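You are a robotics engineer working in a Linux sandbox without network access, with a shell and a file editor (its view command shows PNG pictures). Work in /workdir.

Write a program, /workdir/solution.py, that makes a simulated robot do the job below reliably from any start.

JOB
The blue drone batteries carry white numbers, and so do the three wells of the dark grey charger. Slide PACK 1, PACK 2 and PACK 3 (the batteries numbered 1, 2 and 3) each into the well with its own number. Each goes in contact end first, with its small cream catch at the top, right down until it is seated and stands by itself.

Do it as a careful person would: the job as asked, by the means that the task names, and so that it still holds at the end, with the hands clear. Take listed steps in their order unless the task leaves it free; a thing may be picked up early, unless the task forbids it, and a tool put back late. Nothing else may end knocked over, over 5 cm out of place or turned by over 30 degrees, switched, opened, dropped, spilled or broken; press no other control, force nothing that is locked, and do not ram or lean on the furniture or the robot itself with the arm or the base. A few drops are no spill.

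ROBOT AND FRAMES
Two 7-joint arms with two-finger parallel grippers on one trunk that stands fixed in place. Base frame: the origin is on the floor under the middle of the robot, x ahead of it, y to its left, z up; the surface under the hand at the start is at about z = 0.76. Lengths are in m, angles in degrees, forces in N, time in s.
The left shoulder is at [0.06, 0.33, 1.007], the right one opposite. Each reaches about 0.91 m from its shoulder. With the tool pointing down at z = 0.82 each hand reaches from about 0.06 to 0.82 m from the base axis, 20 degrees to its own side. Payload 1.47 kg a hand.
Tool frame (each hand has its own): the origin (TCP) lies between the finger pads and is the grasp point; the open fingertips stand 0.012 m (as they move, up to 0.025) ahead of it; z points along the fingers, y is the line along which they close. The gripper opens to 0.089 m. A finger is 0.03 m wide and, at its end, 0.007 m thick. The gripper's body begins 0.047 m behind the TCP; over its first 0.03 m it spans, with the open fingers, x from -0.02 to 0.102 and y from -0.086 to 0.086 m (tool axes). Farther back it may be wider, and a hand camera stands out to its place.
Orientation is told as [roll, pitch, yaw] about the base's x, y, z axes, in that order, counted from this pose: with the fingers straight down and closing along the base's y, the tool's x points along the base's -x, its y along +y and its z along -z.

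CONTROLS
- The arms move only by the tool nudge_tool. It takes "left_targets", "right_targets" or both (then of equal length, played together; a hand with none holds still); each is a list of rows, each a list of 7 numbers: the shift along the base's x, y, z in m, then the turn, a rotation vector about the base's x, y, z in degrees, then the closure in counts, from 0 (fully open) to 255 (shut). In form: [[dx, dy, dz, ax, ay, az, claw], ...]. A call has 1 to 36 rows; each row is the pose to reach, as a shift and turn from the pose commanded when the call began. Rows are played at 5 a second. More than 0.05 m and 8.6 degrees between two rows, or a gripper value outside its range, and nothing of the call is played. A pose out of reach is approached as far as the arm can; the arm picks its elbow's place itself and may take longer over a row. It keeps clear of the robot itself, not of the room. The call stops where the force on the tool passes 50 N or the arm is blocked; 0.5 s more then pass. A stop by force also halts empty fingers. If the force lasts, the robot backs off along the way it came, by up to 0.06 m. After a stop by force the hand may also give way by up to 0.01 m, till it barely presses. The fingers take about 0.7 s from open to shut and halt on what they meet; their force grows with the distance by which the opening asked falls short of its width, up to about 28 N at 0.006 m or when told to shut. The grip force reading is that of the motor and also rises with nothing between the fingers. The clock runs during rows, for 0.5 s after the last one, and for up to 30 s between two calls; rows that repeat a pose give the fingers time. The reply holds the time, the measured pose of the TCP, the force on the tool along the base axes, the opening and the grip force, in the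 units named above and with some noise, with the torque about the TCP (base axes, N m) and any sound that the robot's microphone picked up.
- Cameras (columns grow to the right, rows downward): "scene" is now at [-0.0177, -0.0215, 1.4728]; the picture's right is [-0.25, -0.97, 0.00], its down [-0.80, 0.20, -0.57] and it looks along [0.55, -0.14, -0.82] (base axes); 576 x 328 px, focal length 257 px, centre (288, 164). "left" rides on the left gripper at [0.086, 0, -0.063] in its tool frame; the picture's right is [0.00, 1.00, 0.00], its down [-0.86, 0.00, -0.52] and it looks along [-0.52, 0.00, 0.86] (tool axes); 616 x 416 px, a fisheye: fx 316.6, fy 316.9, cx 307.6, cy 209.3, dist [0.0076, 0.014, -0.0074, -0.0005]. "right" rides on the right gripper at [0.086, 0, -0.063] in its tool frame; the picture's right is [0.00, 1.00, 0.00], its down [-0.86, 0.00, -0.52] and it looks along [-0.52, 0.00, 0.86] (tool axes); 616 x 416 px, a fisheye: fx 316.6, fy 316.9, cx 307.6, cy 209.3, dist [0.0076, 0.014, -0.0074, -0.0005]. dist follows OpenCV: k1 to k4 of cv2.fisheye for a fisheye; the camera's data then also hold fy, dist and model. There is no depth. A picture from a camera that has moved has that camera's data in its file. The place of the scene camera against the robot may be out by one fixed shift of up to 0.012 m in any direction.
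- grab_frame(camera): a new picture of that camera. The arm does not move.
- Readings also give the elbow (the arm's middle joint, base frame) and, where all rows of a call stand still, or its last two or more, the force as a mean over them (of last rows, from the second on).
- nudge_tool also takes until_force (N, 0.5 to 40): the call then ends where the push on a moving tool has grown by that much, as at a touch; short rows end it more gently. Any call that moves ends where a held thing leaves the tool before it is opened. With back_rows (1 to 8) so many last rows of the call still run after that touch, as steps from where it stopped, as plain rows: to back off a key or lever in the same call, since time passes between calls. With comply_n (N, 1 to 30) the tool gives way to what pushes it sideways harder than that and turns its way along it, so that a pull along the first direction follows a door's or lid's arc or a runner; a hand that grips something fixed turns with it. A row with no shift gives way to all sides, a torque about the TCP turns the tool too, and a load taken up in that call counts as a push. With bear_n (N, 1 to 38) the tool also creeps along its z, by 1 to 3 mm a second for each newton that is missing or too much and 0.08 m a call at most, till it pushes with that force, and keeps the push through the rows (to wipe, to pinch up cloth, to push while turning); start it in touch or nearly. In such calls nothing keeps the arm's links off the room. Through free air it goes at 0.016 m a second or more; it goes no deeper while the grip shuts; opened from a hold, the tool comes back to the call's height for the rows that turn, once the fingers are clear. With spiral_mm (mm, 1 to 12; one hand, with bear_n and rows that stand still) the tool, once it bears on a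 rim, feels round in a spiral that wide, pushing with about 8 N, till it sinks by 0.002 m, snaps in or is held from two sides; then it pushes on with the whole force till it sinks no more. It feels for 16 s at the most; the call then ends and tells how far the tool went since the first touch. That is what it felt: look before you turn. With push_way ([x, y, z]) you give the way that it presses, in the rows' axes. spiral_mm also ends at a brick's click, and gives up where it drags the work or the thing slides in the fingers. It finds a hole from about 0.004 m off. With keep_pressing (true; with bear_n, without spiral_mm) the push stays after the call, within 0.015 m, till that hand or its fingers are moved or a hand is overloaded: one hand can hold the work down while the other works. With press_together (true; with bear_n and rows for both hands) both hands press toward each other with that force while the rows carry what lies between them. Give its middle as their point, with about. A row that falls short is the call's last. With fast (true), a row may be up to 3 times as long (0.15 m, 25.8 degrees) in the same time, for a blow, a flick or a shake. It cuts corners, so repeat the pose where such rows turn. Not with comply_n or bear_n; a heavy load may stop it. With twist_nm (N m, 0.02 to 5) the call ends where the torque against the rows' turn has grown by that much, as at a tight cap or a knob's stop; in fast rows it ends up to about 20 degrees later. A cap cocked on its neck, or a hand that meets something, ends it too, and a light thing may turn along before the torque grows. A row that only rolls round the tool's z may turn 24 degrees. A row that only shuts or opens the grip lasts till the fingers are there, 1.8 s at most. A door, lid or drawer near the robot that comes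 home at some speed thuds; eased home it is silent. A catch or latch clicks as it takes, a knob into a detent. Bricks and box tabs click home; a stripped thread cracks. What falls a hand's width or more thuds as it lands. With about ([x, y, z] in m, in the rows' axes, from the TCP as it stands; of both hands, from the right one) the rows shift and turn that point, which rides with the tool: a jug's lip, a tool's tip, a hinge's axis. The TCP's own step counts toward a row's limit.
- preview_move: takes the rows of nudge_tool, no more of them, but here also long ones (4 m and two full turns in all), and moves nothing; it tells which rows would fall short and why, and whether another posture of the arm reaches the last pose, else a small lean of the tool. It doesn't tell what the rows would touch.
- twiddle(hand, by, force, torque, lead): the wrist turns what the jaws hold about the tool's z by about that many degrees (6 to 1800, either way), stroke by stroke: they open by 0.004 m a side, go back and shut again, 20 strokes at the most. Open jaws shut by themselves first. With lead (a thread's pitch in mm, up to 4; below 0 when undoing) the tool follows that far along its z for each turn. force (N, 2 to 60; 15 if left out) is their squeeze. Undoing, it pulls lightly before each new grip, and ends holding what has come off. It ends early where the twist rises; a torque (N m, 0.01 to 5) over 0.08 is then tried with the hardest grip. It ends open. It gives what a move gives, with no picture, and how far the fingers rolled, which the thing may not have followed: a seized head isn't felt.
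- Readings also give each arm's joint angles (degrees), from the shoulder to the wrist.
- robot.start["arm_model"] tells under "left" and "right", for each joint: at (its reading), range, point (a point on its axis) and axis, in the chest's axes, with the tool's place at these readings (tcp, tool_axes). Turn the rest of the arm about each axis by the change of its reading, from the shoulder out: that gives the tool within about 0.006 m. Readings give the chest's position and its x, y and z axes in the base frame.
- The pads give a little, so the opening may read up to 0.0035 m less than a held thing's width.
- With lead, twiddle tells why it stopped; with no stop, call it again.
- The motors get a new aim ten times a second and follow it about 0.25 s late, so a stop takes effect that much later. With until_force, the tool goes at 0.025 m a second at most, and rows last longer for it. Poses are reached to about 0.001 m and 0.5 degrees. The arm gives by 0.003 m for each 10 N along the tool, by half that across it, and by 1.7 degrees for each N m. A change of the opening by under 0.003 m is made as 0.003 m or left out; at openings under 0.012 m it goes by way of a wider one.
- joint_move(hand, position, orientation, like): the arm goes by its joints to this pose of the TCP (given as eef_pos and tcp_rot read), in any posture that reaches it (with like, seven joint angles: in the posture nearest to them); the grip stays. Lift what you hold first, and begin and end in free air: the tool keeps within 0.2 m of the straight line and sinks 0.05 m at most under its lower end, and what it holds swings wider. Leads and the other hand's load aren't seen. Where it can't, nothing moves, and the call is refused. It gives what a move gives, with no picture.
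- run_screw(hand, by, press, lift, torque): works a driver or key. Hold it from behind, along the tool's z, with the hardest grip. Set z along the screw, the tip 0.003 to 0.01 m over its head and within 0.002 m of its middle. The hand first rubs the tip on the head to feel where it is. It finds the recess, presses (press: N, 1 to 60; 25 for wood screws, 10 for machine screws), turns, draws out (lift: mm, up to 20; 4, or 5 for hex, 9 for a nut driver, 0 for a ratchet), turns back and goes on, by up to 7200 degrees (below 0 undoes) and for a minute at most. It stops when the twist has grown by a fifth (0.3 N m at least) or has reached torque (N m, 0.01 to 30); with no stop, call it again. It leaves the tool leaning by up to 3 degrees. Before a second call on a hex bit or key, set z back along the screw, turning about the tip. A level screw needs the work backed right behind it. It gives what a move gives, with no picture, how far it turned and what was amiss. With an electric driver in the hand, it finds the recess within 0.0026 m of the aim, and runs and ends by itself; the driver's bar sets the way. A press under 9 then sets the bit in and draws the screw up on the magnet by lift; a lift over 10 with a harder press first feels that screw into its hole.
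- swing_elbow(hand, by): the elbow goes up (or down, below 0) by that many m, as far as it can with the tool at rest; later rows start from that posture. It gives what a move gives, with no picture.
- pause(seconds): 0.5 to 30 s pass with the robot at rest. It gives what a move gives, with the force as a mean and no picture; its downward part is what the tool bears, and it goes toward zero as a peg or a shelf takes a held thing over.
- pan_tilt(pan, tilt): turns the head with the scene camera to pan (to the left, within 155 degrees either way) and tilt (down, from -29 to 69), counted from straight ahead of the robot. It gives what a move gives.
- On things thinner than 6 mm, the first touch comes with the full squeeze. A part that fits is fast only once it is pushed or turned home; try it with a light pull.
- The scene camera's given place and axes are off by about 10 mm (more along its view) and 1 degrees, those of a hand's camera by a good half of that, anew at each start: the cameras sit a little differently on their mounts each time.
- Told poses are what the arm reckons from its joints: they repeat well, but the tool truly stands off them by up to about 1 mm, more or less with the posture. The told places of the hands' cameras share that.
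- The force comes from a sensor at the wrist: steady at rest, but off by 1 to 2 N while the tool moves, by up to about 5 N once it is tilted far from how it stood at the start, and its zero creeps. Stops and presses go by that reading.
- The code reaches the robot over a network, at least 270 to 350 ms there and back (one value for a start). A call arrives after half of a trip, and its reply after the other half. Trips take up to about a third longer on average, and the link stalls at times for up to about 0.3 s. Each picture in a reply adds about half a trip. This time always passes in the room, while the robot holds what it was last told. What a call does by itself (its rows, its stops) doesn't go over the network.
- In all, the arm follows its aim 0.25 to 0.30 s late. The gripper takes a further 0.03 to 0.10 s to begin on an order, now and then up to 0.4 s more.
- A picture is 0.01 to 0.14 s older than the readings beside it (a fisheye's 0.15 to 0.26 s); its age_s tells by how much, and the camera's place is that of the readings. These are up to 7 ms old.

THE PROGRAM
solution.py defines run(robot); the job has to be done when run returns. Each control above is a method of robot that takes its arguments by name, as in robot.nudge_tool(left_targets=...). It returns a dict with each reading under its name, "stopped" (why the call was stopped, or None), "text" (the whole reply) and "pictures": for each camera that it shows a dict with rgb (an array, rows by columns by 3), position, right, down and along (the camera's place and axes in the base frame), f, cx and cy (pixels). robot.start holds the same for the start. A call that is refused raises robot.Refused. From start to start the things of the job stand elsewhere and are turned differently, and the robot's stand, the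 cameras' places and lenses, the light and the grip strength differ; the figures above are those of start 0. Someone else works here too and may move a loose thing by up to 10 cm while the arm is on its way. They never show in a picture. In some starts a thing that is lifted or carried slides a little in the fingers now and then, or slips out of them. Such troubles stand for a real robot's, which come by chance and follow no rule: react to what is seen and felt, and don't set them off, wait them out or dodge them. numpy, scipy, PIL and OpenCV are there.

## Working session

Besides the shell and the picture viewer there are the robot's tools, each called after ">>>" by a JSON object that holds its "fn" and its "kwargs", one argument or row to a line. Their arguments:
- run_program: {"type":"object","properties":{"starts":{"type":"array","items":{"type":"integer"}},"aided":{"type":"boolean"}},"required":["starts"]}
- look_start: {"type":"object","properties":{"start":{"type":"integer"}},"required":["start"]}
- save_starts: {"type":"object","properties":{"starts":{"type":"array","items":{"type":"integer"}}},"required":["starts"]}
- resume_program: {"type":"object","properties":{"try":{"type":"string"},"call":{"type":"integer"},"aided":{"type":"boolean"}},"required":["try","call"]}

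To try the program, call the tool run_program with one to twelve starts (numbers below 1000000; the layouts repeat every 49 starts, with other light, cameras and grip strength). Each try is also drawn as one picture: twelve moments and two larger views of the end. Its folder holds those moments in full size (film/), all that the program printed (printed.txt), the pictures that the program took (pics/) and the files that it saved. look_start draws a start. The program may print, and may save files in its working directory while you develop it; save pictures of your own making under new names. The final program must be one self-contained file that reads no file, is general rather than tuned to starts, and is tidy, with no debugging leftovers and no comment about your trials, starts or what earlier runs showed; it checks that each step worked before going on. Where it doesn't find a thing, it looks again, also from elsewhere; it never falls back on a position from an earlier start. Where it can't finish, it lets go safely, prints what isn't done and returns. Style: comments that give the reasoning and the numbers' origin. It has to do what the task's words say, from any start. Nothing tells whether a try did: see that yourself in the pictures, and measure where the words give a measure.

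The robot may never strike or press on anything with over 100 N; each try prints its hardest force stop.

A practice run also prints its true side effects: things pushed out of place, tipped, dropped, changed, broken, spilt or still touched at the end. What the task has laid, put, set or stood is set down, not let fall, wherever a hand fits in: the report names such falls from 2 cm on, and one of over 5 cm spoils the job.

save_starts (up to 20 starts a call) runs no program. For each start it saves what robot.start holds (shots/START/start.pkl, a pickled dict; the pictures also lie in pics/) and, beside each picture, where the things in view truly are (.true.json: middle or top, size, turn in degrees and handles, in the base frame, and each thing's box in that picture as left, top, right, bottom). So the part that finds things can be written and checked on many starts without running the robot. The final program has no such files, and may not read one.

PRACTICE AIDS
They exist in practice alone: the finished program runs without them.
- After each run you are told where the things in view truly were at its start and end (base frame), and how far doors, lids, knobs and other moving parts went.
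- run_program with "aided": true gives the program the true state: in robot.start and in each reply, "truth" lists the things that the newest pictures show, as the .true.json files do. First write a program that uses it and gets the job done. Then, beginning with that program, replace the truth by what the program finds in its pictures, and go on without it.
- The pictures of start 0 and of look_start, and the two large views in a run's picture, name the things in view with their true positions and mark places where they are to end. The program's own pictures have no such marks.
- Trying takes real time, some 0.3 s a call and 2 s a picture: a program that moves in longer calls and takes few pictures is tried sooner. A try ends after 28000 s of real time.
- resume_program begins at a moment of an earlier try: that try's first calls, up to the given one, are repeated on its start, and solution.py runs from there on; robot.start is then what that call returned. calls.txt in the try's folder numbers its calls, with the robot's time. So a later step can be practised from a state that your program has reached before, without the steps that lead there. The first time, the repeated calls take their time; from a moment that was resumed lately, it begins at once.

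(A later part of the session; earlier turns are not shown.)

View /workdir/v/a.png

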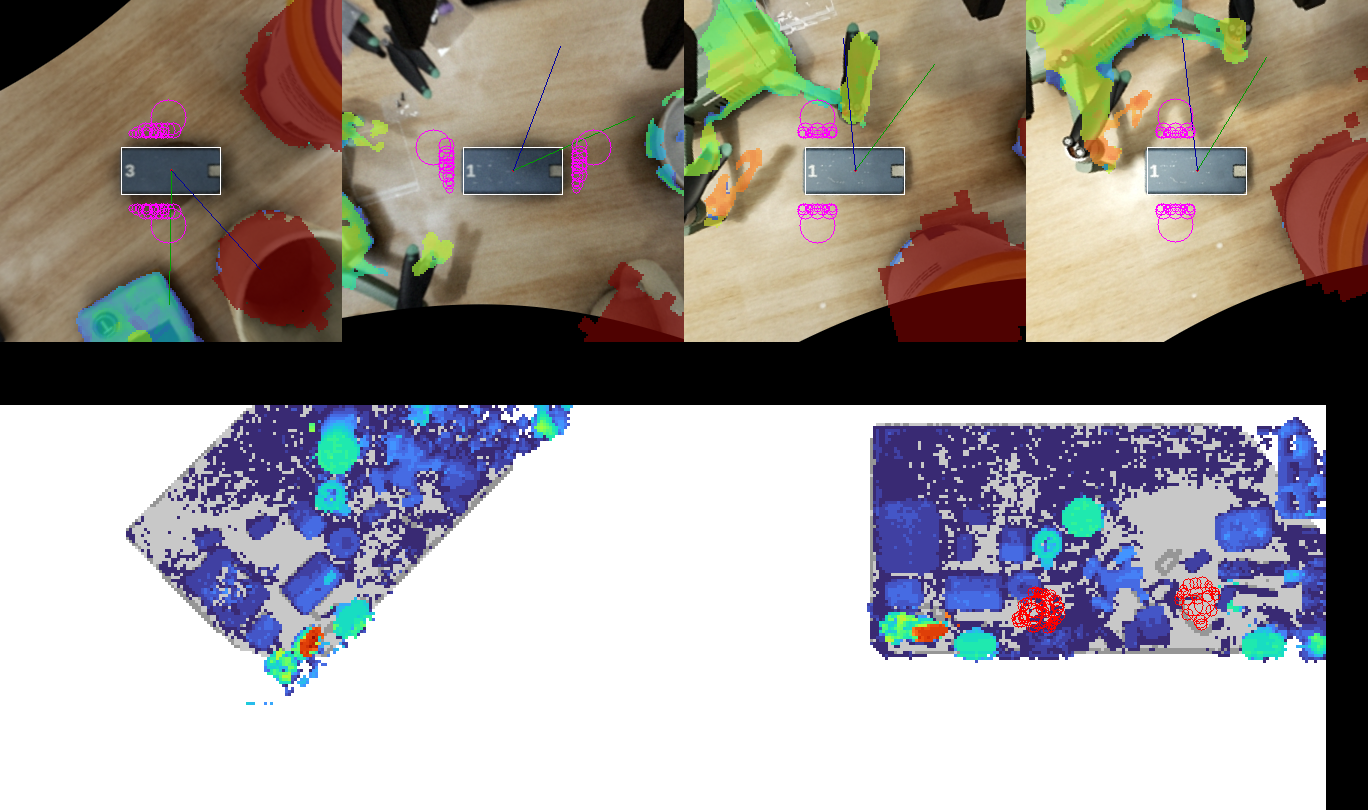

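```bash
cd /workdir; ls; wc -l parts/*; ls dev; ls runs | tail
```

```text
__pycache__
dev
parts
pics
runs
shots
solution.py
start0
v
   112 parts/p1_base.py
   157 parts/p2_view.py
   143 parts/p3_calib.py
   226 parts/p4_map.py
   310 parts/p5_things.py
   159 parts/p6_arm.py
   314 parts/p7_rig.py
   119 parts/p8_grips.py
   415 parts/p9_job.py
  1955 total
armov.py
build.sh
ed.py
ex2.py
ex3.py
ex4.py
ex5.py
ex6.py
fake0.py
feat.py
hooks.py
joint.py
kin0.py
lib.py
mont.py
packset.py
planset.py
show.sh
t_packs.py
t_plan.py
vis0.py
013_start12
013_start2
013_start3
013_start39
013_start4
013_start5
013_start6
013_start7
013_start8
013_start9
```

```bash
cd /workdir; cat parts/p9*
```

```text
# ---------------------------------------------------------------- the job

NUMBERS = (1, 2, 3)
PASSING, RELAYING = 1.5, 6  # what a hand-over and a stop on the table add to a plan's cost
CLOSE = (0.18, 0.23, 0.29)  # camera heights from which a digit spans 10 px or more
STATION_SHIFTS = np.array([(0, 0, 0), (0.06, 0.07, -0.02), (-0.04, -0.07, 0.02), (0.1, -0.05, 0), (0, 0.12, -0.04)])
# A well leaves 0.0012 m of play each way. Front to back is tried first: the camera judges it least well.
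PROBES = np.array([(0, 0), (0, 1), (0, -1), (0, 2), (0, -2), (1, 0), (-1, 0), (0, 3), (0, -3)]) * 0.0016


class Job(Rig):
    def __init__(self, robot):
        super().__init__(robot)
        self.packs, self.charger, self.wells, self.seated = [], None, None, set()
        self.fallen = {}  # batteries that may lie any way up, with the place to look first
        self.bumps = []  # tool poses on the way to which a finger met something
        self.surveys = 0

    # ------------------------------------------------------------ finding things

    def filled(self):
        return [self.wells[number] for number in self.seated]

    def rolls(self):
        return range(4) if self.fallen else (0,)

    def take_stock(self):
        """Survey the table, each time from other stations, and note what lies on it."""
        if self.surveys == len(STATION_SHIFTS):
            raise Setback("the table has been searched from all stations")
        views = self.survey(STATION_SHIFTS[self.surveys])
        if not self.surveys:
            cameras = calibrate(views)
            for arm in self.arms:
                arm.mount, arm.error = cameras[arm.hand]
        self.surveys += 1
        self.chart(views)
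        self.packs = find_packs(views, self.rolls())
        self.charger = find_charger(views, self.filled())

    def check_charger(self, arms):
        """Measure the charger from close by, and read its wells if that has not been done."""
        for heights in (CLOSE, CLOSE[1:], (0.35,)) if self.charger is not None else ():
            views, _ = self.inspect(self.charger @ pose(-0.02 * Y), heights, arms)
            found = find_charger(views, self.filled())
            if found is not None:
                self.charger = level(found)
                self.wells = self.wells or read_wells(views, found)
                if self.wells:
                    return views
        self.charger = None
        raise Setback("the charger or its numbers cannot be made out")

    def find(self, number):
        """Look closely at the likeliest batteries until this one is seen. Returns it and the
        relief round it."""
        for _ in range(10):
            self.deduce(number)
            spots = [p for p in self.packs if p.number in (number, None) and len(p.eyes) < len(CLOSE)]
            if not spots:
                break
            spot = max(spots, key=lambda p: (p.number == number, -len(p.eyes), p.score + 5 * p.lead(number)))
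            # Each new look is from elsewhere and higher up, which also shows a battery that has been moved.
            views, depths = self.inspect(ground_under(spot.T)[0] @ pose(2 * PACK * Z), CLOSE[len(spot.eyes):],
                                         self.arms, spot.eyes)
            spot.eyes.append(views[0].T[:3, 3])
            packs = [self.enter(pack) for pack in find_packs(views, self.rolls())]
            for pack in packs:
                if pack.number == number and distance(pack.T, spot.T) < 0.04:
                    return pack, Relief(self.space, views, depths, *ground_under(pack.T))
        self.packs = None
        raise Setback(f"battery {number} is not where it was looked for")

    def enter(self, pack):
        """Put a battery seen from close by on the list, in place of what was known of it."""
        same = [p for p in self.packs if distance(p.T, pack.T) < 0.02]
        best = max(pack.digits, key=pack.digits.get)
        if pack.digits[best] > 0.82 and pack.lead(best) > 0.09:
            pack.number = best
        elif self.fallen and pack.T[2, 2] < 0.5:
            pack.number = list(self.fallen)[-1]  # only one that has fallen can have turned over
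        else:
            pack.number = next((p.number for p in same if p.number), None)
        if same and pack.number is None:
            pack.eyes = same[0].eyes
        self.packs = [p for p in self.packs if p not in same and (p.number is None or p.number != pack.number)] + [pack]
        return pack

    def deduce(self, number):
        """A battery whose digit stays hidden has the number that none of the others has."""
        hidden = [p for p in self.packs if p.number is None and len(p.eyes) > 1 and p.score > 0.65]
        if len(hidden) == 1 and set(STROKES) - self.seated - {p.number for p in self.packs} == {number}:
            hidden[0].number, hidden[0].eyes = number, []

    def find_dropped(self, number):
        """See whether a battery that left the hand stands in its well; else note where to look."""
        where, self.fallen[number] = self.fallen[number], None
        if norm(where[:2] - self.charger[:2, 3]) < 0.15:
            views = self.check_charger(self.arms)
            if stands_in(views, self.charger @ seat(self.wells[number]), number):
                return self.note_seated(number)
        self.packs.append(Pack(pose([*where[:2], TABLE + PACK[2]]), number=number))

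    # ------------------------------------------------------------ planning

    def insertions(self, arm, grip, number):
        """Postures over a well from which the arm can insert with this grip."""
        T = self.charger @ seat(self.wells[number]) @ grip
        poses = [raised(T, WELL_DEPTH + HOVER), raised(T, WELL_DEPTH), T]
        return [(cost + awkwardness(grip), q) for cost, q in self.reach(arm, poses)] if fit_to_insert(grip) else []

    def takings(self, arm, number):
        """The grips in which the arm could take a battery over and insert it, best first, as
        (cost, grip, posture over the well)."""
        found = [(cost, grip, q) for grip in END_GRIPS for cost, q in self.insertions(arm, grip, number)[:1]]
        return sorted(found, key=lambda entry: entry[0])

    def plan_pick(self, T, grips, number, takings):
        """The cheapest way to pick up a battery at T and bring it home, or None."""
        best, reaches, finishes = None, {}, {}
        for price, kind, grip, opening in grips:
            if best and price > best.cost:
                break
            tool = T @ grip
            price += 4 * sum(distance(tool, b) < 0.01 and norm(offset(tool, b)[1]) < rad(20) for b in self.bumps)
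            for arm in self.arms:
                if (arm, kind) not in finishes:
                    direct = [cost for cost, _ in self.insertions(arm, grip, number)[:1]]
                    passed = (PASSING + cost for cost, taken, _ in takings[self.other(arm)] if fit_to_pass(grip, taken))
                    finishes[arm, kind] = min(direct + [next(passed, RELAYING), RELAYING]) if arm.stretch(tool) < 0.73 else np.inf
                finish = finishes[arm, kind]
                if price + finish < (best.cost if best else np.inf):
                    if (arm, kind) not in reaches:
                        reaches[arm, kind] = self.reach(arm, [raised(tool, APPROACH), tool])
                    for cost, _ in reaches[arm, kind][:1]:
                        if not best or price + finish + cost < best.cost:
                            best = SimpleNamespace(cost=price + finish + cost, arm=arm, grip=grip, opening=opening, finish=finish)
        return best

    def plan_stop(self, arm, number, for_good):
        """Where on the table to set a held battery down; unless for good, where it can best be
        taken up again. Returns its pose there and the postures above it, or None."""
        takings = {a: [] if for_good else self.takings(a, number) for a in self.arms}
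        spots = self.space.centres[::Space.SHAPE[2]] * [1, 1, 0]
        spots = self.random.choice(spots[self.space.bare(spots) > 0.03], 20000)
        places = pose(spots, turn(2, self.random.uniform(0, 2 * np.pi, len(spots)))) @ resting(arm.grip)
        # Battery and fingers take up 0.032 m round its long axis; the next grip needs more.
        room = self.space.bare(place(places, grid([-0.024, 0, 0.024], [0], [0]))).min(1)
        tools = places @ arm.grip
        good = (room > 0.032) & (arm.stretch(tools) < 0.7) & (self.space.gap(carry(tools, BODY)).min(1) > 0.008)
        prices = 2 * norm(spots - arm.T[:3, 3], axis=1) + 50 * np.maximum(0, 0.07 - room) + 10 * np.maximum(0, arm.stretch(tools) - 0.62)
        helpers = [a for a in self.arms if takings[self.other(a)]]
        if helpers:  # such an arm can pass the battery on, if it reaches it with the tool upright
            prices += 30 * np.maximum(0, np.min([norm((spots - a.shoulder)[:, :2], axis=1) for a in helpers], 0) - 0.64)
        found = []
        for k in np.flatnonzero(good)[np.argsort((prices + self.random.uniform(0, 2, len(spots)))[good])][:300]:
            options = self.reach(arm, [raised(tools[k], APPROACH), tools[k]])
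            if options:
                plan = None if for_good else self.plan_pick(places[k], open_grips(places[k]), number, takings)
                onward = plan.cost if plan and plan.finish < RELAYING else 20
                found.append((prices[k] + options[0][0] + onward, places[k], options, for_good or onward < 20))
                if sum(entry[3] for entry in found) >= 12 or len(found) >= 80:
                    break
        return min(found, key=lambda entry: entry[0])[1:3] if found else None

    def plan_meeting(self, giver, taken, onward):
        """A place in the air where both hands can hold the battery: low, over bare table and
        near its way to the well. onward: the posture that the taker goes on to, if it is known.
        Returns the cost and the postures of giver and taker, or None."""
        taker, count = self.other(giver), 30000
        places = pose(self.random.uniform([0.3, -0.45, TABLE + 0.07], [0.85, 0.45, TABLE + 0.28], (count, 3)),
                      Rotation.from_quat(self.random.normal(size=(count, 4))).as_matrix())
        for arm, grip in ((giver, giver.grip), (taker, taken)):
            tools = places @ grip
            places = places[(arm.stretch(tools) < 0.66) & (arm.stretch(tools) > 0.25) & (tools[:, 2, 2] < 0.2)
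                            & (tools[:, 1, 2] * arm.side < 0.4)]
        for grip in (giver.grip, backed(giver.grip, APPROACH), taken, backed(taken, APPROACH)):
            places = places[self.space.gap(carry(places @ grip, hand_spheres(0.05))).min(1) > MARGIN]
        at = places[:, :3, 3]
        prices = (10 * (at[:, 2] - TABLE) + 25 * np.maximum(0, 0.08 - self.space.bare(at))
                  + norm(at - giver.T[:3, 3], axis=1) + norm(at - self.charger[:3, 3], axis=1))
        found = []
        for k in np.argsort(prices)[:400]:
            if len(found) > 12:
                break
            give, take = places[k] @ giver.grip, places[k] @ taken
            giving = self.reach(giver, [give, backed(give, APPROACH)], near=giver.q)
            taking = self.reach(taker, [backed(take, APPROACH), take], near=onward) if giving else []
            for (a, p), (b, q) in itertools.product(giving[:9:3], taking[:9:3]):
                one, two = giver.spheres(p, BODY), taker.spheres(taker.follow(q[None], take)[0][0], BODY)
                if min(apart(one[:len(LINKS)], two), apart(one, two[:len(LINKS)])) > 0.035:
                    found.append((prices[k] + a + b, p, q))
                    break
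        return min(found, key=lambda entry: entry[0], default=None)

    # ------------------------------------------------------------ handling

    def pick(self, number):
        pack, relief = self.find(number)
        plan = self.plan_pick(pack.T, table_grips(pack.T, relief), number, {arm: self.takings(arm, number) for arm in self.arms})
        if plan is None:
            raise Setback(f"no hand can get at battery {number}")
        arm, tool = plan.arm, pack.T @ plan.grip
        self.work_at(arm, self.reach(arm, [raised(tool, APPROACH), tool]))
        self.set_opening(arm, plan.opening)
        # Someone may have moved it meanwhile; this picture also takes out the arm's own error.
        view = self.look(arm)
        T, share = fit_lying([view], pack.T, 10)
        if share < 0.5 or distance(T, pack.T) > 0.006 or norm(offset(T, pack.T)[1]) > rad(5):
            raise Setback(f"battery {number} no longer lies as it did")
        tool = arm.T @ inv(view.tool) @ T @ plan.grip
        self.slide(arm, raised(tool, 0.03))
        if not self.slide(arm, tool, 0.002, until_force=4):
            self.slide(arm, raised(arm.T, 0.0015))  # off whatever a finger has landed on
        grip = inv(T) @ raised(T @ plan.grip, arm.T[2, 3] - tool[2, 3])
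        view = self.look(arm)
        seen = fit_edges(pack_sights(view.tool @ inv(grip), view, number), view.tool @ inv(grip), [0.0015] * 3 + [rad(1)] * 3, 6)[0]
        if pack_contrast(view, seen[None], number)[0] > 0.45:  # it lies between the fingers
            if contact(grip, closing_axis(grip)) < LEAST_CONTACT or not self.grasp(arm, grip):
                self.set_opening(arm, plan.opening)
        if arm.grip is None:
            self.bumps.append(pack.T @ plan.grip)
            self.slide(arm, raised(arm.T, APPROACH), 0.01)
            raise Setback(f"the fingers did not get round battery {number}")
        self.packs.remove(pack)
        self.fallen.pop(number, None)
        self.space.stamp(T, PACK + 0.008, False)
        if relief.way_out.any():
            self.slide(arm, pose(ground_under(pack.T)[0][:3, :3] @ relief.way_out + 0.002 * Z) @ arm.T, 0.004, until_force=6)
        self.slide(arm, raised(arm.T, APPROACH), 0.01)

    def measure_grip(self, arm, number):
        """See how the battery sits in the fingers now. Returns the view and the grip as seen;
        the grip on record changes only for a slide, so that small errors do not add up."""
        view = self.look(arm)
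        held, slid = fit_held(view, view.tool @ inv(arm.grip), arm.grip, number)
        seen = arm.grip if held is None else inv(held) @ view.tool
        if slid:
            arm.grip = seen
        return view, seen

    def hand_over(self, giver, number, takings):
        """Pass the battery to the other hand in one of these ways. Returns False if none fits."""
        taker = self.other(giver)
        for _, taken, onward in [way for way in takings if fit_to_pass(giver.grip, way[1])][:4]:
            if plan := self.plan_meeting(giver, taken, onward):
                break
        else:
            return False
        _, giving, taking = plan
        planned = giver.grip
        self.work_at(giver, [(0, giving)])
        self.measure_grip(giver, number)
        if not fit_to_pass(giver.grip, taken):
            raise Setback("the battery has slid too far for the other hand's grip")
        self.slide(giver, giver.T @ inv(planned) @ giver.grip)
        self.set_opening(taker, span(taken) + 2 * TAKER_PLAY)
        self.go(taker, [(0, taking)])
        held = giver.T @ inv(giver.grip)
        for back in (0.03, 0):  # the nearer the camera, the better it measures
            view = self.look(taker)
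            seen, _ = fit_held(view, held, giver.grip, number, (-0.003, 0, 0.003))
            held = held if seen is None else seen
            if not self.slide(taker, backed(taker.T @ inv(view.tool) @ held @ taken, back), 0.004, until_force=5):
                break
        else:
            if self.grasp(taker, taken):
                self.release(giver, 0.005)
                self.slide(giver, backed(giver.T, APPROACH))
                return True
        self.set_opening(taker, span(taken) + 2 * TAKER_PLAY)
        self.slide(taker, backed(taker.T, APPROACH))
        raise Setback("the second hand did not get hold of the battery")

    def lay_down(self, arm, number, for_good=False):
        """Set the battery down on bare table; unless for good, where it can best be taken again."""
        # On its end it would stand too unsteadily; the other hand can lay it flat, or pass it back.
        if resting(arm.grip)[2, 0] > 0.5 and self.hand_over(arm, number, [(0, grip, None) for grip in FLAT_GRIPS]):
            return
        plan = self.plan_stop(arm, number, for_good)
        if plan is None:
            raise Setback("no room to set the battery down")
        T, options = plan
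        self.work_at(arm, options)
        tool = T @ (arm.grip if askew(arm.grip) else self.measure_grip(arm, number)[1])
        self.slide(arm, raised(tool, 0.012), 0.01)
        self.slide(arm, raised(tool, -0.004), 0.0015, until_force=3)
        self.release(arm, 0.005)
        self.slide(arm, raised(arm.T, APPROACH))
        self.space.stamp(T, PACK, True)
        self.packs = (self.packs or []) + [Pack(T, number=number)]
        if T[2, 2] < 0.5:
            self.fallen[number] = None

    def line_up(self, arm, number):
        """Bring the battery's lower end just over its well. Returns the tool's pose for the
        seated battery, or None if the battery has swung so far that the arm must come anew.
        One picture shows both battery and charger, so the camera's and the arm's errors drop out."""
        for _ in range(5):
            view, grip = self.measure_grip(arm, number)
            clear = view.without([corners(view.tool @ inv(grip))])
            charger, share = fit_charger([clear], self.charger, self.filled(), 10, self.wells)
            if share < 0.5:
                self.withdraw(arm)
                self.check_charger([arm])
                raise Setback("the charger no longer stands as it did")
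            self.charger = level(charger)
            home = arm.T @ inv(view.tool) @ charger @ seat(self.wells[number]) @ grip
            if not fit_to_insert(grip) or norm(offset(arm.T, home)[1]) > rad(10):
                arm.grip = grip
                return None
            end = inv(grip) @ pose(-PACK * X)
            miss = norm((home @ end - arm.T @ end)[:2, 3])
            height = (arm.T @ end - home @ end)[2, 3] - WELL_DEPTH
            if miss < 0.001 and height < LOW_HOVER + 0.002:
                break
            self.slide(arm, raised(home, WELL_DEPTH + (max(height, LOW_HOVER) if miss > 0.006 else LOW_HOVER)), 0.01)
        return home

    def withdraw(self, arm):
        lowest = corners(arm.T @ inv(arm.grip))[:, 2].min()
        self.slide(arm, raised(arm.T, max(0, RIM + HOVER - lowest)), 0.01)

    def lower(self, arm, home):
        """Feel for the well's mouth, then slide the battery down until the floor stops it.
        Returns whether it got there. Slow rows keep the force low, as a stop comes 0.3 s late."""
        for shift in PROBES:
            T = pose(self.charger[:3, :2] @ shift) @ home
            self.slide(arm, raised(T, WELL_DEPTH + 0.003))
            self.slide(arm, raised(T, WELL_DEPTH - 0.007), 0.0012, until_force=4)
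            if arm.T[2, 3] - home[2, 3] < WELL_DEPTH - 0.0045:
                break
            self.slide(arm, raised(T, WELL_DEPTH + 0.003))
        else:
            return False
        for force in (5, 12):  # harder only if it rubs on the way
            self.slide(arm, raised(T, -0.005), 0.002, until_force=force)
            if arm.T[2, 3] - home[2, 3] < 0.003:
                return True
        return False

    def insert(self, arm, number, options):
        self.work_at(arm, options)
        home = self.line_up(arm, number)
        if home is None or not self.lower(arm, home):
            self.withdraw(arm)
            raise Setback(f"battery {number} has swung in the fingers, or does not go into its well")
        self.release(arm)
        self.slide(arm, raised(arm.T, APPROACH), 0.01)
        if not stands_in([self.look(arm)], self.charger @ seat(self.wells[number]), number):
            self.slide(arm, raised(arm.T, WELL_DEPTH))
            raise Dropped(arm)
        self.note_seated(number)

    def note_seated(self, number):
        self.seated.add(number)
        self.fallen.pop(number, None)
        self.space.stamp(self.charger @ seat(self.wells[number]), PACK, True)

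    # ------------------------------------------------------------ the course of the job

    def advance(self, number):
        """Do the next thing that brings this battery nearer to its well."""
        arm = self.holder()
        if arm is None:
            if self.packs is None or self.charger is None:
                self.take_stock()
            if self.wells is None:
                self.check_charger(self.arms)
            if self.fallen.get(number) is not None:
                self.find_dropped(number)
            if number not in self.seated:
                self.pick(number)
        elif self.charger is None:
            self.lay_down(arm, number, for_good=True)
        elif options := self.insertions(arm, arm.grip, number):
            self.insert(arm, number, options)
        elif not self.hand_over(arm, number, self.takings(self.other(arm), number)):
            self.lay_down(arm, number)

    def deliver(self, number):
        setbacks = 0
        for _ in range(16):
            if number in self.seated or setbacks > 5:
                break
            try:
                self.advance(number)
            except Setback as setback:
                print(f"battery {number}: {setback}")
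                setbacks += 1
                if isinstance(setback, Dropped):
                    self.fallen[number] = setback.arm.T[:3, 3]
                elif isinstance(setback, Blocked) and not self.holder():
                    self.packs = None  # the map is out of date
        while self.holder():
            self.lay_down(self.holder(), number, for_good=True)

    def work(self):
        for arm in self.arms:  # over everything on the table, before any of it has been seen
            self.slide(arm, raised(arm.T, max(0, TABLE + 0.38 - arm.T[2, 3])), 0.03)
        for number in NUMBERS * 2:  # one that could not be got at may be free once the others are in
            self.deliver(number)
        for arm in self.arms:
            self.park(arm)


def run(robot):
    job = Job(robot)
    try:
        job.work()
    except Setback as setback:
        print(f"stopped: {setback}")
    missing = [number for number in NUMBERS if number not in job.seated]
    print(f"not done: batteries {missing} are not in their wells" if missing else "all three batteries are seated")
```

```bash
cd /workdir; cat parts/p1* parts/p2* parts/p4*
```

```text
"""Stand the drone batteries 1, 2 and 3 in the charger wells that carry the same numbers.

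A battery lies flat but has to go in upright, held by the sides of its catch end. One hand
cannot get that grip off the table, so one hand picks it up by the contact half and passes it
to the other, which inserts it. Where the table is too crowded or the reach too short for
that, the battery is first laid down at a better place.

Before anything is touched the hand cameras photograph the table in stereo pairs. These
calibrate the cameras, show the batteries and the charger, and carve out the free space in
which all moves are planned. Each thing is measured again just before a hand goes for it.

Lengths are in m, forces in N, angles in radians unless named as degrees. A pose is a 4 x 4
matrix, in the base frame unless said otherwise.
"""
import copy
import itertools
from types import SimpleNamespace

import cv2
import numpy as np
from numpy.linalg import inv, norm
from scipy import ndimage
from scipy.linalg import block_diag
from scipy.sparse.csgraph import dijkstra
from scipy.spatial.distance import cdist
from scipy.spatial.transform import Rotation

rad, deg = np.radians, np.degrees
X, Y, Z = np.eye(3)
TABLE = 0.76  # height of the table top, from the description of the robot's stand


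class Setback(Exception):
    """A step did not work out; the job goes on from what the hands then hold."""


class Blocked(Setback):
    """An arm met something that the map does not hold."""


class Dropped(Setback):
    def __init__(self, arm):
        super().__init__(f"the battery left the {arm.hand} hand")
        self.arm = arm


# ---------------------------------------------------------------- geometry

def unit(v):
    return v / (norm(v, axis=-1, keepdims=True) + 1e-12)


def turn(axis, angle):
    """Rotation about axis 0, 1 or 2; one matrix for each angle of an array."""
    i, j = (axis + 1) % 3, (axis + 2) % 3
    R = np.zeros(np.shape(angle) + (3, 3))
    R[..., axis, axis] = 1
    R[..., i, i] = R[..., j, j] = np.cos(angle)
    R[..., j, i] = np.sin(angle)
    R[..., i, j] = -R[..., j, i]
    return R


def pose(p=(0, 0, 0), R=np.eye(3)):
    T = np.zeros(np.broadcast_shapes(np.shape(p)[:-1], np.shape(R)[:-2]) + (4, 4))
    T[..., :3, :3], T[..., :3, 3], T[..., 3, 3] = R, p, 1
    return T


def step(d):
    """The pose for a shift d[:3] and a rotation vector d[3:]."""
    d = np.asarray(d, float)
    return pose(d[..., :3], Rotation.from_rotvec(d[..., 3:]).as_matrix())


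def axes(z, x):
    """The rotation whose third axis is z and whose first is as near to x as can be."""
    y = unit(np.cross(z, x))
    return np.column_stack([np.cross(y, unit(z)), y, unit(z)])


def place(T, points):
    """Points of a body at pose T (or at each of a stack of poses)."""
    return points @ np.swapaxes(T[..., :3, :3], -1, -2) + T[..., None, :3, 3]


def offset(A, B):
    """Shift and rotation vector that lead from pose A to pose B."""
    return B[:3, 3] - A[:3, 3], Rotation.from_matrix(B[:3, :3] @ A[:3, :3].T).as_rotvec()


def between(A, B, share):
    shift, spin = offset(A, B)
    return pose(A[:3, 3] + share * shift, Rotation.from_rotvec(share * spin).as_matrix() @ A[:3, :3])


def distance(A, B):
    return norm(A[:3, 3] - B[:3, 3])


def raised(T, by):
    return pose(by * Z) @ T


def backed(T, by):
    """A tool pose drawn back along the fingers."""
    return T @ pose(-by * Z)


def grid(*values):
    return np.stack(np.meshgrid(*values, indexing="ij"), -1).reshape(-1, len(values))


# ---------------------------------------------------------------- pictures

# The hand camera in the tool frame, as the data sheet gives it; the true mount is measured.
MOUNT = pose([0.086, 0, -0.063], axes(np.array([-0.5195, 0, 0.8545]), Y))


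def fingertip(opening):
    """How far the fingertips stand ahead of the TCP. They swing on links of 0.055 m, which
    gives the data sheet's 0.012 m when open and 0.025 m at the most."""
    return np.sqrt(0.055 ** 2 - (opening / 2 - 0.009) ** 2) - 0.0299


class View:
    """A hand camera's picture; T is the best estimate of the camera's pose."""

    def __init__(self, picture, hand, opening, error):
        self.hand, self.opening = hand, opening
        self.rgb = np.ascontiguousarray(picture["rgb"])
        self.grey = cv2.cvtColor(self.rgb, cv2.COLOR_RGB2GRAY).astype(np.float32)
        self.focal = np.array([picture["f"], picture["fy"]])
        self.centre = np.array([picture["cx"], picture["cy"]])
        self.dist = picture["dist"]
        self.told = pose(picture["position"], axes(np.array(picture["along"]), picture["right"]))
        self.redness = self.rgb[..., 0].astype(np.float32) - self.rgb[..., 2]
        self.free = np.ones(self.grey.shape, np.uint8)  # the pixels that show the room
        self.correct(error)

    def correct(self, error):
        self.error = error
        self.T = self.told @ step(error)

    def mask_fingers(self, mount):
        """Keep only the pixels that the lens rim and the hand's own fingers leave free."""
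        self.tool = self.T @ inv(mount)
        self.free = cv2.circle(np.zeros(self.grey.shape, np.uint8),
                               tuple(int(c) for c in self.centre), 335, 1, -1)
        half, tip = self.opening / 2, fingertip(self.opening)
        plate = grid([-0.016, 0.016], [half - 0.0005, half + 0.008], [tip + 0.001, tip - 0.045])
        thick = grid([-0.015, 0.015], [half, half + 0.0135], [tip - 0.016, tip - 0.045])
        links = np.r_[grid([-0.012, 0.016], [half + 0.002, half + 0.02], [tip - 0.039]),
                      grid([-0.012, 0.016], [half + 0.003, half + 0.04], [tip - 0.06, tip - 0.08])]
        for part, side in itertools.product((plate, thick, links), (1, -1)):
            self.mask(place(self.tool, part * [1, side, 1]))

    def mask(self, corners):
        cv2.fillConvexPoly(self.free, cv2.convexHull(self.project(corners).astype(np.int32)), 0)

    def without(self, bodies):
        """The same view with some convex bodies, each given by its corners, masked out."""
        view = copy.copy(self)
        view.free = self.free.copy()
        for corners in bodies:
            view.mask(corners)
        return view

    def bend(self, angle):
        return angle * np.polyval([*self.dist[::-1], 1], angle * angle)

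    def pixels(self, C):
        """Pixels of points in the camera's frame (OpenCV's fisheye model)."""
        r = np.hypot(C[..., 0], C[..., 1]) + 1e-12
        angle = np.minimum(np.arctan2(r, C[..., 2]), 1.4)
        return C[..., :2] * (self.bend(angle) / r)[..., None] * self.focal + self.centre

    def project(self, points):
        return self.pixels((points - self.T[:3, 3]) @ self.T[:3, :3])

    def bearing(self, points):
        return unit((points - self.T[:3, 3]) @ self.T[:3, :3])

    def sample(self, image, points):
        """The image's values at a 2-D array of points, and which of them are in sight."""
        uv = self.project(points)
        return read(image, uv), read(self.free, uv, cv2.INTER_NEAREST) > 0


def read(image, uv, interpolation=cv2.INTER_LINEAR):
    return cv2.remap(image, uv.astype(np.float32), None, interpolation)


def plane(T, xs, ys):
    """A raster of points (rows along y, columns along x) in the x-y plane of pose T."""
    return place(T, grid(xs, ys, [0.0])).reshape(len(xs), len(ys), 3).swapaxes(0, 1)


def stretch(a, b, normal, count=12):
    """Points along an edge from a to b, as rows of point, normal and direction."""
    return np.c_[np.linspace(a, b, count + 2)[1:-1], np.tile(np.r_[normal, unit(np.subtract(b, a))], (count, 1))]


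def rectangle(x0, x1, y0, y1, z, sign):
    """A rectangle's edges. Normals point to the darker side: sign is 1 if that is outside."""
    return np.r_[stretch((x0, y0, z), (x1, y0, z), -sign * Y), stretch((x0, y1, z), (x1, y1, z), sign * Y),
                 stretch((x0, y0, z), (x0, y1, z), -sign * X), stretch((x1, y0, z), (x1, y1, z), sign * X)]


def project_edges(view, T, edges):
    """The pixels of a body's edge points, and the edges' normals in the picture."""
    uv = view.project(place(T, edges[:, :3]))
    across, tangent = (unit(view.project(place(T, edges[:, :3] + 1e-4 * way)) - uv)
                       for way in (edges[:, 3:6], edges[:, 6:]))
    return uv, unit(across - tangent * (across * tangent).sum(1, keepdims=True))


def edge_contrast(view, drawings, poses, width):
    """For each of some like poses, the share of a body's edge points across which the picture
    darkens as it should. drawings: (log image, edges); a step of 0.25 in the log counts as clear."""
    total = count = 0
    for image, edges in (drawing for drawing in drawings if len(drawing[1])):
        image = cv2.GaussianBlur(image, (0, 0), 0.5 * width)
        across = width * project_edges(view, poses[len(poses) // 2], edges)[1]
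        uv = view.project(place(poses, edges[:, :3]))
        free = read(view.free, uv, cv2.INTER_NEAREST)
        total += (np.tanh((read(image, uv - across) - read(image, uv + across)) / 0.25) * free).sum(1)
        count += np.maximum(free.sum(1), len(edges) / 2)
    return total / count


def fit_edges(sights, start, spread, reach):
    """Move a body from pose start until its edges lie on those in the pictures.

    sights: (view, image, edges), the edges being points and normals in the body's own frame,
    with the image brighter behind the normal. spread: the expected error of
    start (3 shifts, 3 turns, in the body's frame). reach: how far to search, in pixels.
    Blur lets bright areas grow a little; a seventh unknown takes that up.
    Returns the pose and the share of the edge points that found their edge."""
    x, prior = np.zeros(7), np.diag(1 / np.r_[spread, 0.3].clip(1e-7) ** 2)
    for width in np.geomspace(reach, 1.5, 7):
        T = start @ step(x[:6])
        along = np.arange(-np.ceil(2 * width) - 1, np.ceil(2 * width) + 1.1, 0.5)
        rows, misses, strengths = [], [], []
        for view, image, model in (sight for sight in sights if len(sight[2])):
            uv, across = project_edges(view, T, model)
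            ray = uv[:, None] + across[:, None] * along[:, None]
            profile = read(image, ray, cv2.INTER_CUBIC)
            fall = -ndimage.gaussian_filter1d(profile, 1.2, axis=1, order=1)
            best = (fall * np.exp(-0.5 * (along / width) ** 2))[:, 1:-1].argmax(1) + 1
            a, b, c = (fall[np.arange(len(uv)), best + k] for k in (-1, 0, 1))
            peak = along[best] + np.clip(0.25 * (c - a) / np.maximum(2 * b - a - c, 1e-6), -0.5, 0.5)
            seen = (read(view.free, ray, cv2.INTER_NEAREST)[:, abs(along) < 2.1] > 0).all(1)
            moved = view.project(place(start @ step(x[:6] + 1e-5 * np.eye(6)), model[:, :3]))
            rows.append(np.c_[(((moved - uv) * across).sum(-1) / 1e-5).T, np.ones(len(uv))][seen])
            misses.append(peak[seen] - x[6])
            strengths.append(b[seen])
        J, miss, strength = np.concatenate(rows), np.concatenate(misses), np.concatenate(strengths)
        if len(miss) < 12:
            return start, 0.0
        clear = np.clip(strength / max(np.median(strength), 1e-3), 0, 1) ** 2
        change = np.zeros(7)
        for _ in range(4):
            # Neighbouring points share their errors, so each counts as good to 0.7 px only.
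            weight = clear / (1 + ((miss - J @ change) / (0.4 * width)) ** 2) ** 2 / 0.7 ** 2
            change = np.linalg.solve(J.T @ (weight[:, None] * J) + prior, J.T @ (weight * miss) - prior @ x)
        x += change
    return start @ step(x[:6]), np.mean((abs(miss - J @ change) < 0.8) & (clear > 0.1))


# ---------------------------------------------------------------- free space

class Depth:
    """A stereo pair's depth picture. Both views are redrawn as if they looked straight down,
    so that the table, whose texture is weak, has one disparity all over."""
    FOCAL, HALF = 300, 360  # about the lens's own resolution, and 50 degrees to each side

    def __init__(self, a, b, nearest):
        self.nearest = nearest
        self.origin, base = a.T[:3, 3], b.T[:3, 3] - a.T[:3, 3]
        self.R = np.roll(axes(base, np.cross(base, Z)), 1, axis=1)
        self.gain = self.FOCAL * norm(base)
        looks = a.T[:3, 2] @ self.R
        self.corner = np.round(self.FOCAL * looks[:2] / max(looks[2], 0.7)) - self.HALF
        columns, rows = np.meshgrid(*(self.corner[:, None] + np.arange(2 * self.HALF)) / self.FOCAL)
        rays = np.dstack([columns, rows, np.ones_like(rows)]) @ self.R.T
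        span = 16 * int(np.ceil(self.gain / nearest / 16))
        images, seen = [], []
        for view in (a, b):
            uv = view.pixels(rays @ view.T[:3, :3])
            # The logarithm brings out the texture of dark things.
            image = cv2.GaussianBlur(np.log(read(view.rgb, uv, cv2.INTER_CUBIC) + np.float32(10)), (0, 0), 0.7)
            images.append(np.pad(np.clip((image - 2.3) * 76, 0, 255).astype(np.uint8), ((0, 0), (span, 0), (0, 0))))
            seen.append(cv2.erode(read(view.free, uv, cv2.INTER_NEAREST), np.ones((5, 5), np.uint8)))
        matcher = cv2.StereoSGBM_create(0, span, 5, P1=150, P2=1500, disp12MaxDiff=1, preFilterCap=15,
                                        uniquenessRatio=8, speckleWindowSize=60, speckleRange=1,
                                        mode=cv2.STEREO_SGBM_MODE_HH)
        disparity = matcher.compute(*images)[:, span:] / 16
        rows, columns = np.indices(disparity.shape)
        good = (disparity > 2) & (seen[0] > 0) & (read(seen[1], np.dstack([columns - disparity, rows]), cv2.INTER_NEAREST) > 0)
        # A tenth of a degree between the views is half a pixel: level the result on the table.
        excess = disparity - self.gain * rays[..., 2] / (TABLE - self.origin[2])
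        counts, edges = np.histogram(excess[good], np.arange(-1.5, 1.5, 0.125))
        disparity -= np.median(np.r_[0, excess[good & (abs(excess - edges[ndimage.gaussian_filter1d(counts, 2).argmax()]) < 0.5)]])
        self.depth = np.where(good, self.gain / np.maximum(disparity, 1), np.inf).astype(np.float32)
        self.points = self.origin + rays[good] * self.depth[good][:, None]

    def behind(self, image, points):
        """How far behind each point a depth image's surface lies, the point's own depth, and
        what one pixel of disparity amounts to there."""
        local = (points - self.origin) @ self.R
        depth = np.maximum(local[:, 2], 0.01)
        uv = (np.rint(self.FOCAL * local[:, :2] / depth[:, None] - self.corner).astype(int) + 1).clip(0, 2 * self.HALF + 1)
        return np.pad(image, 1, constant_values=-np.inf)[uv[:, 1], uv[:, 0]] - depth, depth, depth ** 2 / self.gain

    def sees_past(self, points, by):
        """Which points lie at least so far before all that is seen within 3 px of them."""
        nearest = cv2.erode(self.depth, np.ones((7, 7), np.uint8))
        nearest[cv2.blur(np.isfinite(self.depth).astype(np.float32), (7, 7)) < 0.6] = -np.inf
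        behind, depth, pixel = self.behind(nearest, points)
        return (depth > self.nearest) & (behind > by + 0.4 * pixel)

    def confirms(self, points):
        behind, _, pixel = self.behind(self.depth, points)
        return abs(behind) < 0.6 * pixel


def roughness(view):
    """The largest step in the log of any colour between neighbouring pixels."""
    image = cv2.GaussianBlur(np.log(view.rgb + np.float32(25)), (0, 0), 0.7)
    return cv2.morphologyEx(image, cv2.MORPH_GRADIENT, np.ones((3, 3), np.uint8)).max(2)


def bare_wood(view, on_table):
    """Which pixels show the table: no outline runs there, and but for shade or glare they have
    the colour of some points that are known to lie on it."""
    logs = cv2.GaussianBlur(np.log(view.rgb + np.float32(15)), (0, 0), 1)
    red, green, blue = np.moveaxis(logs - np.median(read(logs, view.project(on_table[None])), (0, 1)), 2, 0)
    pale = blue - red  # glare and shade shift blue against red, and green by 0.4 of that
    wood = (abs(pale) < 0.33) & (abs(green - red - 0.4 * pale) < 0.07) & (red > -1) & (roughness(view) < 0.25)
    return cv2.morphologyEx(wood.astype(np.uint8), cv2.MORPH_OPEN, np.ones((5, 5), np.uint8))


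def close_depths(views):
    """The depths from all pairs of three views. The hand's shadow moves between the views and
    causes false matches, so a point counts only if two pairs agree on it, and a raised one only
    if it does not look like the table."""
    depths = [Depth(a, b, 0.09) for a, b in itertools.combinations(views, 2)]
    for depth in depths:
        depth.points = depth.points[np.any([other.confirms(depth.points) for other in depths if other is not depth], 0)]
    points = np.concatenate([depth.points[::40] for depth in depths])
    for view in views:
        view.wood = bare_wood(view, points[np.argsort(abs(points[:, 2] - TABLE))[:1500]])
    for depth in depths:
        depth.points = depth.points[(depth.points[:, 2] < TABLE + 0.003) | ~shows_wood(views, depth.points)]
    return depths


def shows_wood(views, points):
    """Which points lie in front of bare table, or on it, for at least two of the views."""
    votes = 0
    for view in views:
        column, row = np.clip(np.rint(view.project(points)), 0, np.array(view.wood.shape[::-1]) - 1).astype(int).T
        votes += (view.wood & view.free)[row, column]
    return votes >= 2


class Space:
    """What stands over the table, in cells of 0.01 m, out to where the arms reach."""
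    CELL, FIRST, SHAPE = 0.01, np.array([0.2, -1.1, TABLE]), (100, 221, 33)

    def __init__(self):
        self.centres = self.FIRST + self.CELL * grid(*map(np.arange, self.SHAPE))
        self.votes = np.zeros(self.SHAPE, np.float32)  # above 0 seen filled, below 0 seen empty
        self.on_table = np.ones(self.SHAPE[:2], bool)
        self.top_seen = np.zeros(self.SHAPE[:2], bool)
        self.plain = np.ones(self.SHAPE[:2], bool)  # where no thing's outline shows
        self.measure((self.centres[:, 2] < TABLE + 0.3).reshape(self.SHAPE))  # until it has been seen

    def cells(self, points):
        index = np.rint((points - self.FIRST) / self.CELL).astype(int)
        inside = np.clip(index, 0, np.array(self.SHAPE) - 1)
        return tuple(np.moveaxis(inside, -1, 0)), norm(index - inside, axis=-1) * self.CELL

    def add(self, depth, robot, trust):
        """Count a depth picture in, leaving out what lies in the robot's own spheres. A cell
        seen filled outweighs `trust` views that see it empty."""
        points = depth.points[::2]
        high = points[:, 2] > TABLE + 0.02
        high[high] = (cdist(points[high], robot[:, :3]) < robot[:, 3] + 0.025).any(1)
        cells, outside = self.cells(points[~high])
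        count = np.zeros(self.SHAPE)
        np.add.at(count, tuple(c[outside == 0] for c in cells), 1)
        # A surface that covers a quarter of a cell fills it: few stray matches gather so.
        size = depth.FOCAL * self.CELL / np.maximum((self.centres - depth.origin) @ depth.R[:, 2], 0.05)
        filled = count >= np.minimum(size.reshape(self.SHAPE) ** 2 / 8, 12)
        empty = depth.sees_past(self.centres, self.CELL / 2).reshape(self.SHAPE) & ~filled
        self.votes = np.clip(self.votes + trust * filled - empty, -3, 3)
        self.top_seen |= filled[:, :, 0]

    def stamp(self, T, half, filled):
        """Enter a box that has been put down, or taken away."""
        cells = self.cells(place(T, grid(*[np.linspace(-1, 1, 15)] * 3) * half))[0]
        self.votes[cells], self.plain[cells[:2]] = 3 if filled else -1, not filled
        self.update()

    def update(self):
        labels, _ = ndimage.label(ndimage.binary_opening(self.top_seen))
        top = np.argwhere(labels == np.bincount(labels[labels > 0], minlength=2).argmax())
        self.on_table = cv2.fillConvexPoly(np.zeros(self.SHAPE[:2], np.uint8),
                                           cv2.convexHull(top[:, ::-1].astype(np.int32)), 1) > 0
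        # Unseen cells count as filled where something 0.03 m thick could stand in them unseen,
        # and right beside cells that were seen filled.
        filled, unseen = self.votes > 0, self.votes == 0
        filled[:, :, 0] = self.on_table
        standing = np.logical_and.accumulate(filled | unseen | (np.arange(self.SHAPE[2]) < 2), axis=2)
        standing = ndimage.binary_opening(standing & self.on_table[:, :, None], np.ones((3, 3, 1)))
        # Small clusters that float more than 0.04 m from all else are stray matches.
        labels, _ = ndimage.label(ndimage.maximum_filter(filled, 5))
        filled &= (np.bincount(labels[filled], minlength=labels.max() + 1) >= 40)[labels]
        self.measure(filled | (unseen & (standing | ndimage.binary_dilation(filled, iterations=2))))

    def measure(self, solid):
        solid[:, :, 0] = True
        self.solid = solid
        empty = self.on_table & self.plain & ~solid[:, :, 2:].any(2)
        self.clearing = ndimage.distance_transform_edt(np.pad(empty, 1), sampling=self.CELL)[1:-1, 1:-1]
        self.field = ndimage.distance_transform_edt(~solid, sampling=self.CELL).astype(np.float32)

    def gap(self, spheres):
        """Distance of each sphere (x, y, z, radius) from the filled cells."""
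        return look_up(self.field, (spheres[..., :3] - self.FIRST) / self.CELL, self.CELL) - spheres[..., 3]

    def bare(self, points):
        """How far each point is, seen from above, from the table's edge and from all on it."""
        return self.clearing[self.cells(points)[0][:2]]


def look_up(field, index, cell):
    """A distance field's values between its cells, continued beyond its border."""
    inside = np.clip(index, 0, np.array(field.shape) - 1)
    values = ndimage.map_coordinates(field, inside.reshape(-1, 3).T, order=1).reshape(index.shape[:-1])
    return np.hypot(values, norm(index - inside, axis=-1) * cell)


class Relief:
    """The heights round a lying battery, from three close stereo pairs, fine enough for fingers.
    Its frame is that of the ground under the battery."""
    CELL, HALF, LAYERS = 0.0015, 85, 55

    def __init__(self, space, views, depths, ground, half):
        size, maps = 2 * self.HALF + 1, []
        cells = grid(*[np.arange(size) - self.HALF] * 2, [0]) * self.CELL
        rim = (abs(cells) - half)[:, :2].max(1).reshape(size, size)
        wood = shows_wood(views, place(ground, cells)).reshape(size, size)
        for depth in depths:
            local = place(inv(ground), depth.points)
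            index = np.rint(local[:, :2] / self.CELL).astype(int) + self.HALF
            inside = ((index >= 0) & (index < size)).all(1)
            height = np.where(wood, 0, -np.inf)
            np.maximum.at(height, tuple(index[inside].T), local[inside, 2])
            # Stereo fattens the battery by up to 0.003 m: that rim takes its neighbours' height.
            own = (rim < 0.003) & (height < 2 * half[2] + 0.008)
            nearest = ndimage.distance_transform_edt(np.isinf(height) | own, return_distances=False, return_indices=True)
            maps.append(np.where(own & (rim < 0.001), 0, height[tuple(nearest)]))
        self.height = ndimage.median_filter(np.median(maps, 0), 3)
        # The table's own noise is 0.002 m, and a patch under 40 mm2 is a stray match.
        labels, _ = ndimage.label(self.height > 0.005)
        self.height[(labels == 0) | (np.bincount(labels.ravel())[labels] * self.CELL ** 2 < 40e-6)] = -1
        # Things of the table's colour show only in the coarse map; the tall ones matter.
        tall = ndimage.binary_erosion(ndimage.binary_fill_holes(space.solid[:, :, 8:].any(2)))
        self.height[tall[space.cells(place(ground, cells))[0][:2]].reshape(size, size) & (rim > 0.003)] = 0.08
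        self.way_out = self.find_way_out(half, rim > 0.002)
        self.height[0, 0] = 0
        solid = self.height[:, :, None] >= self.CELL * np.arange(self.LAYERS)
        self.field = ndimage.distance_transform_edt(~solid, sampling=self.CELL)

    def find_way_out(self, half, beside):
        """The shortest slide over bare table that brings the battery out from under whatever
        overhangs it, with 0.005 m to spare; none if nothing does, or if there is no such slide."""
        lengths, headings = np.arange(0, 0.081, 0.005), rad(np.arange(0, 360, 15))
        shifts = lengths[:, None, None] * turn(2, headings)[:, :, 0]
        footprint = grid(np.linspace(-1, 1, 25), np.linspace(-1, 1, 12)) * (half[:2] - 0.001)
        cells = tuple(np.moveaxis(np.rint((shifts[:, :, None, :2] + footprint) / self.CELL).astype(int) + self.HALF, -1, 0))
        covered = (self.height > 0)[cells].any(2)
        stopped = np.logical_or.accumulate(((self.height > 0) & beside)[cells].any(2))
        free = ~(covered | stopped)
        ways = np.argwhere(free[1:] & free[:-1])
        return shifts[1:][tuple(ways[0])] if covered[0, 0] and len(ways) else np.zeros(3)

    def gap(self, spheres):
        """Distance of spheres from all but battery and table."""
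        index = spheres[..., :3] / self.CELL + [self.HALF, self.HALF, 0]
        return look_up(self.field, index, self.CELL) - spheres[..., 3]
```

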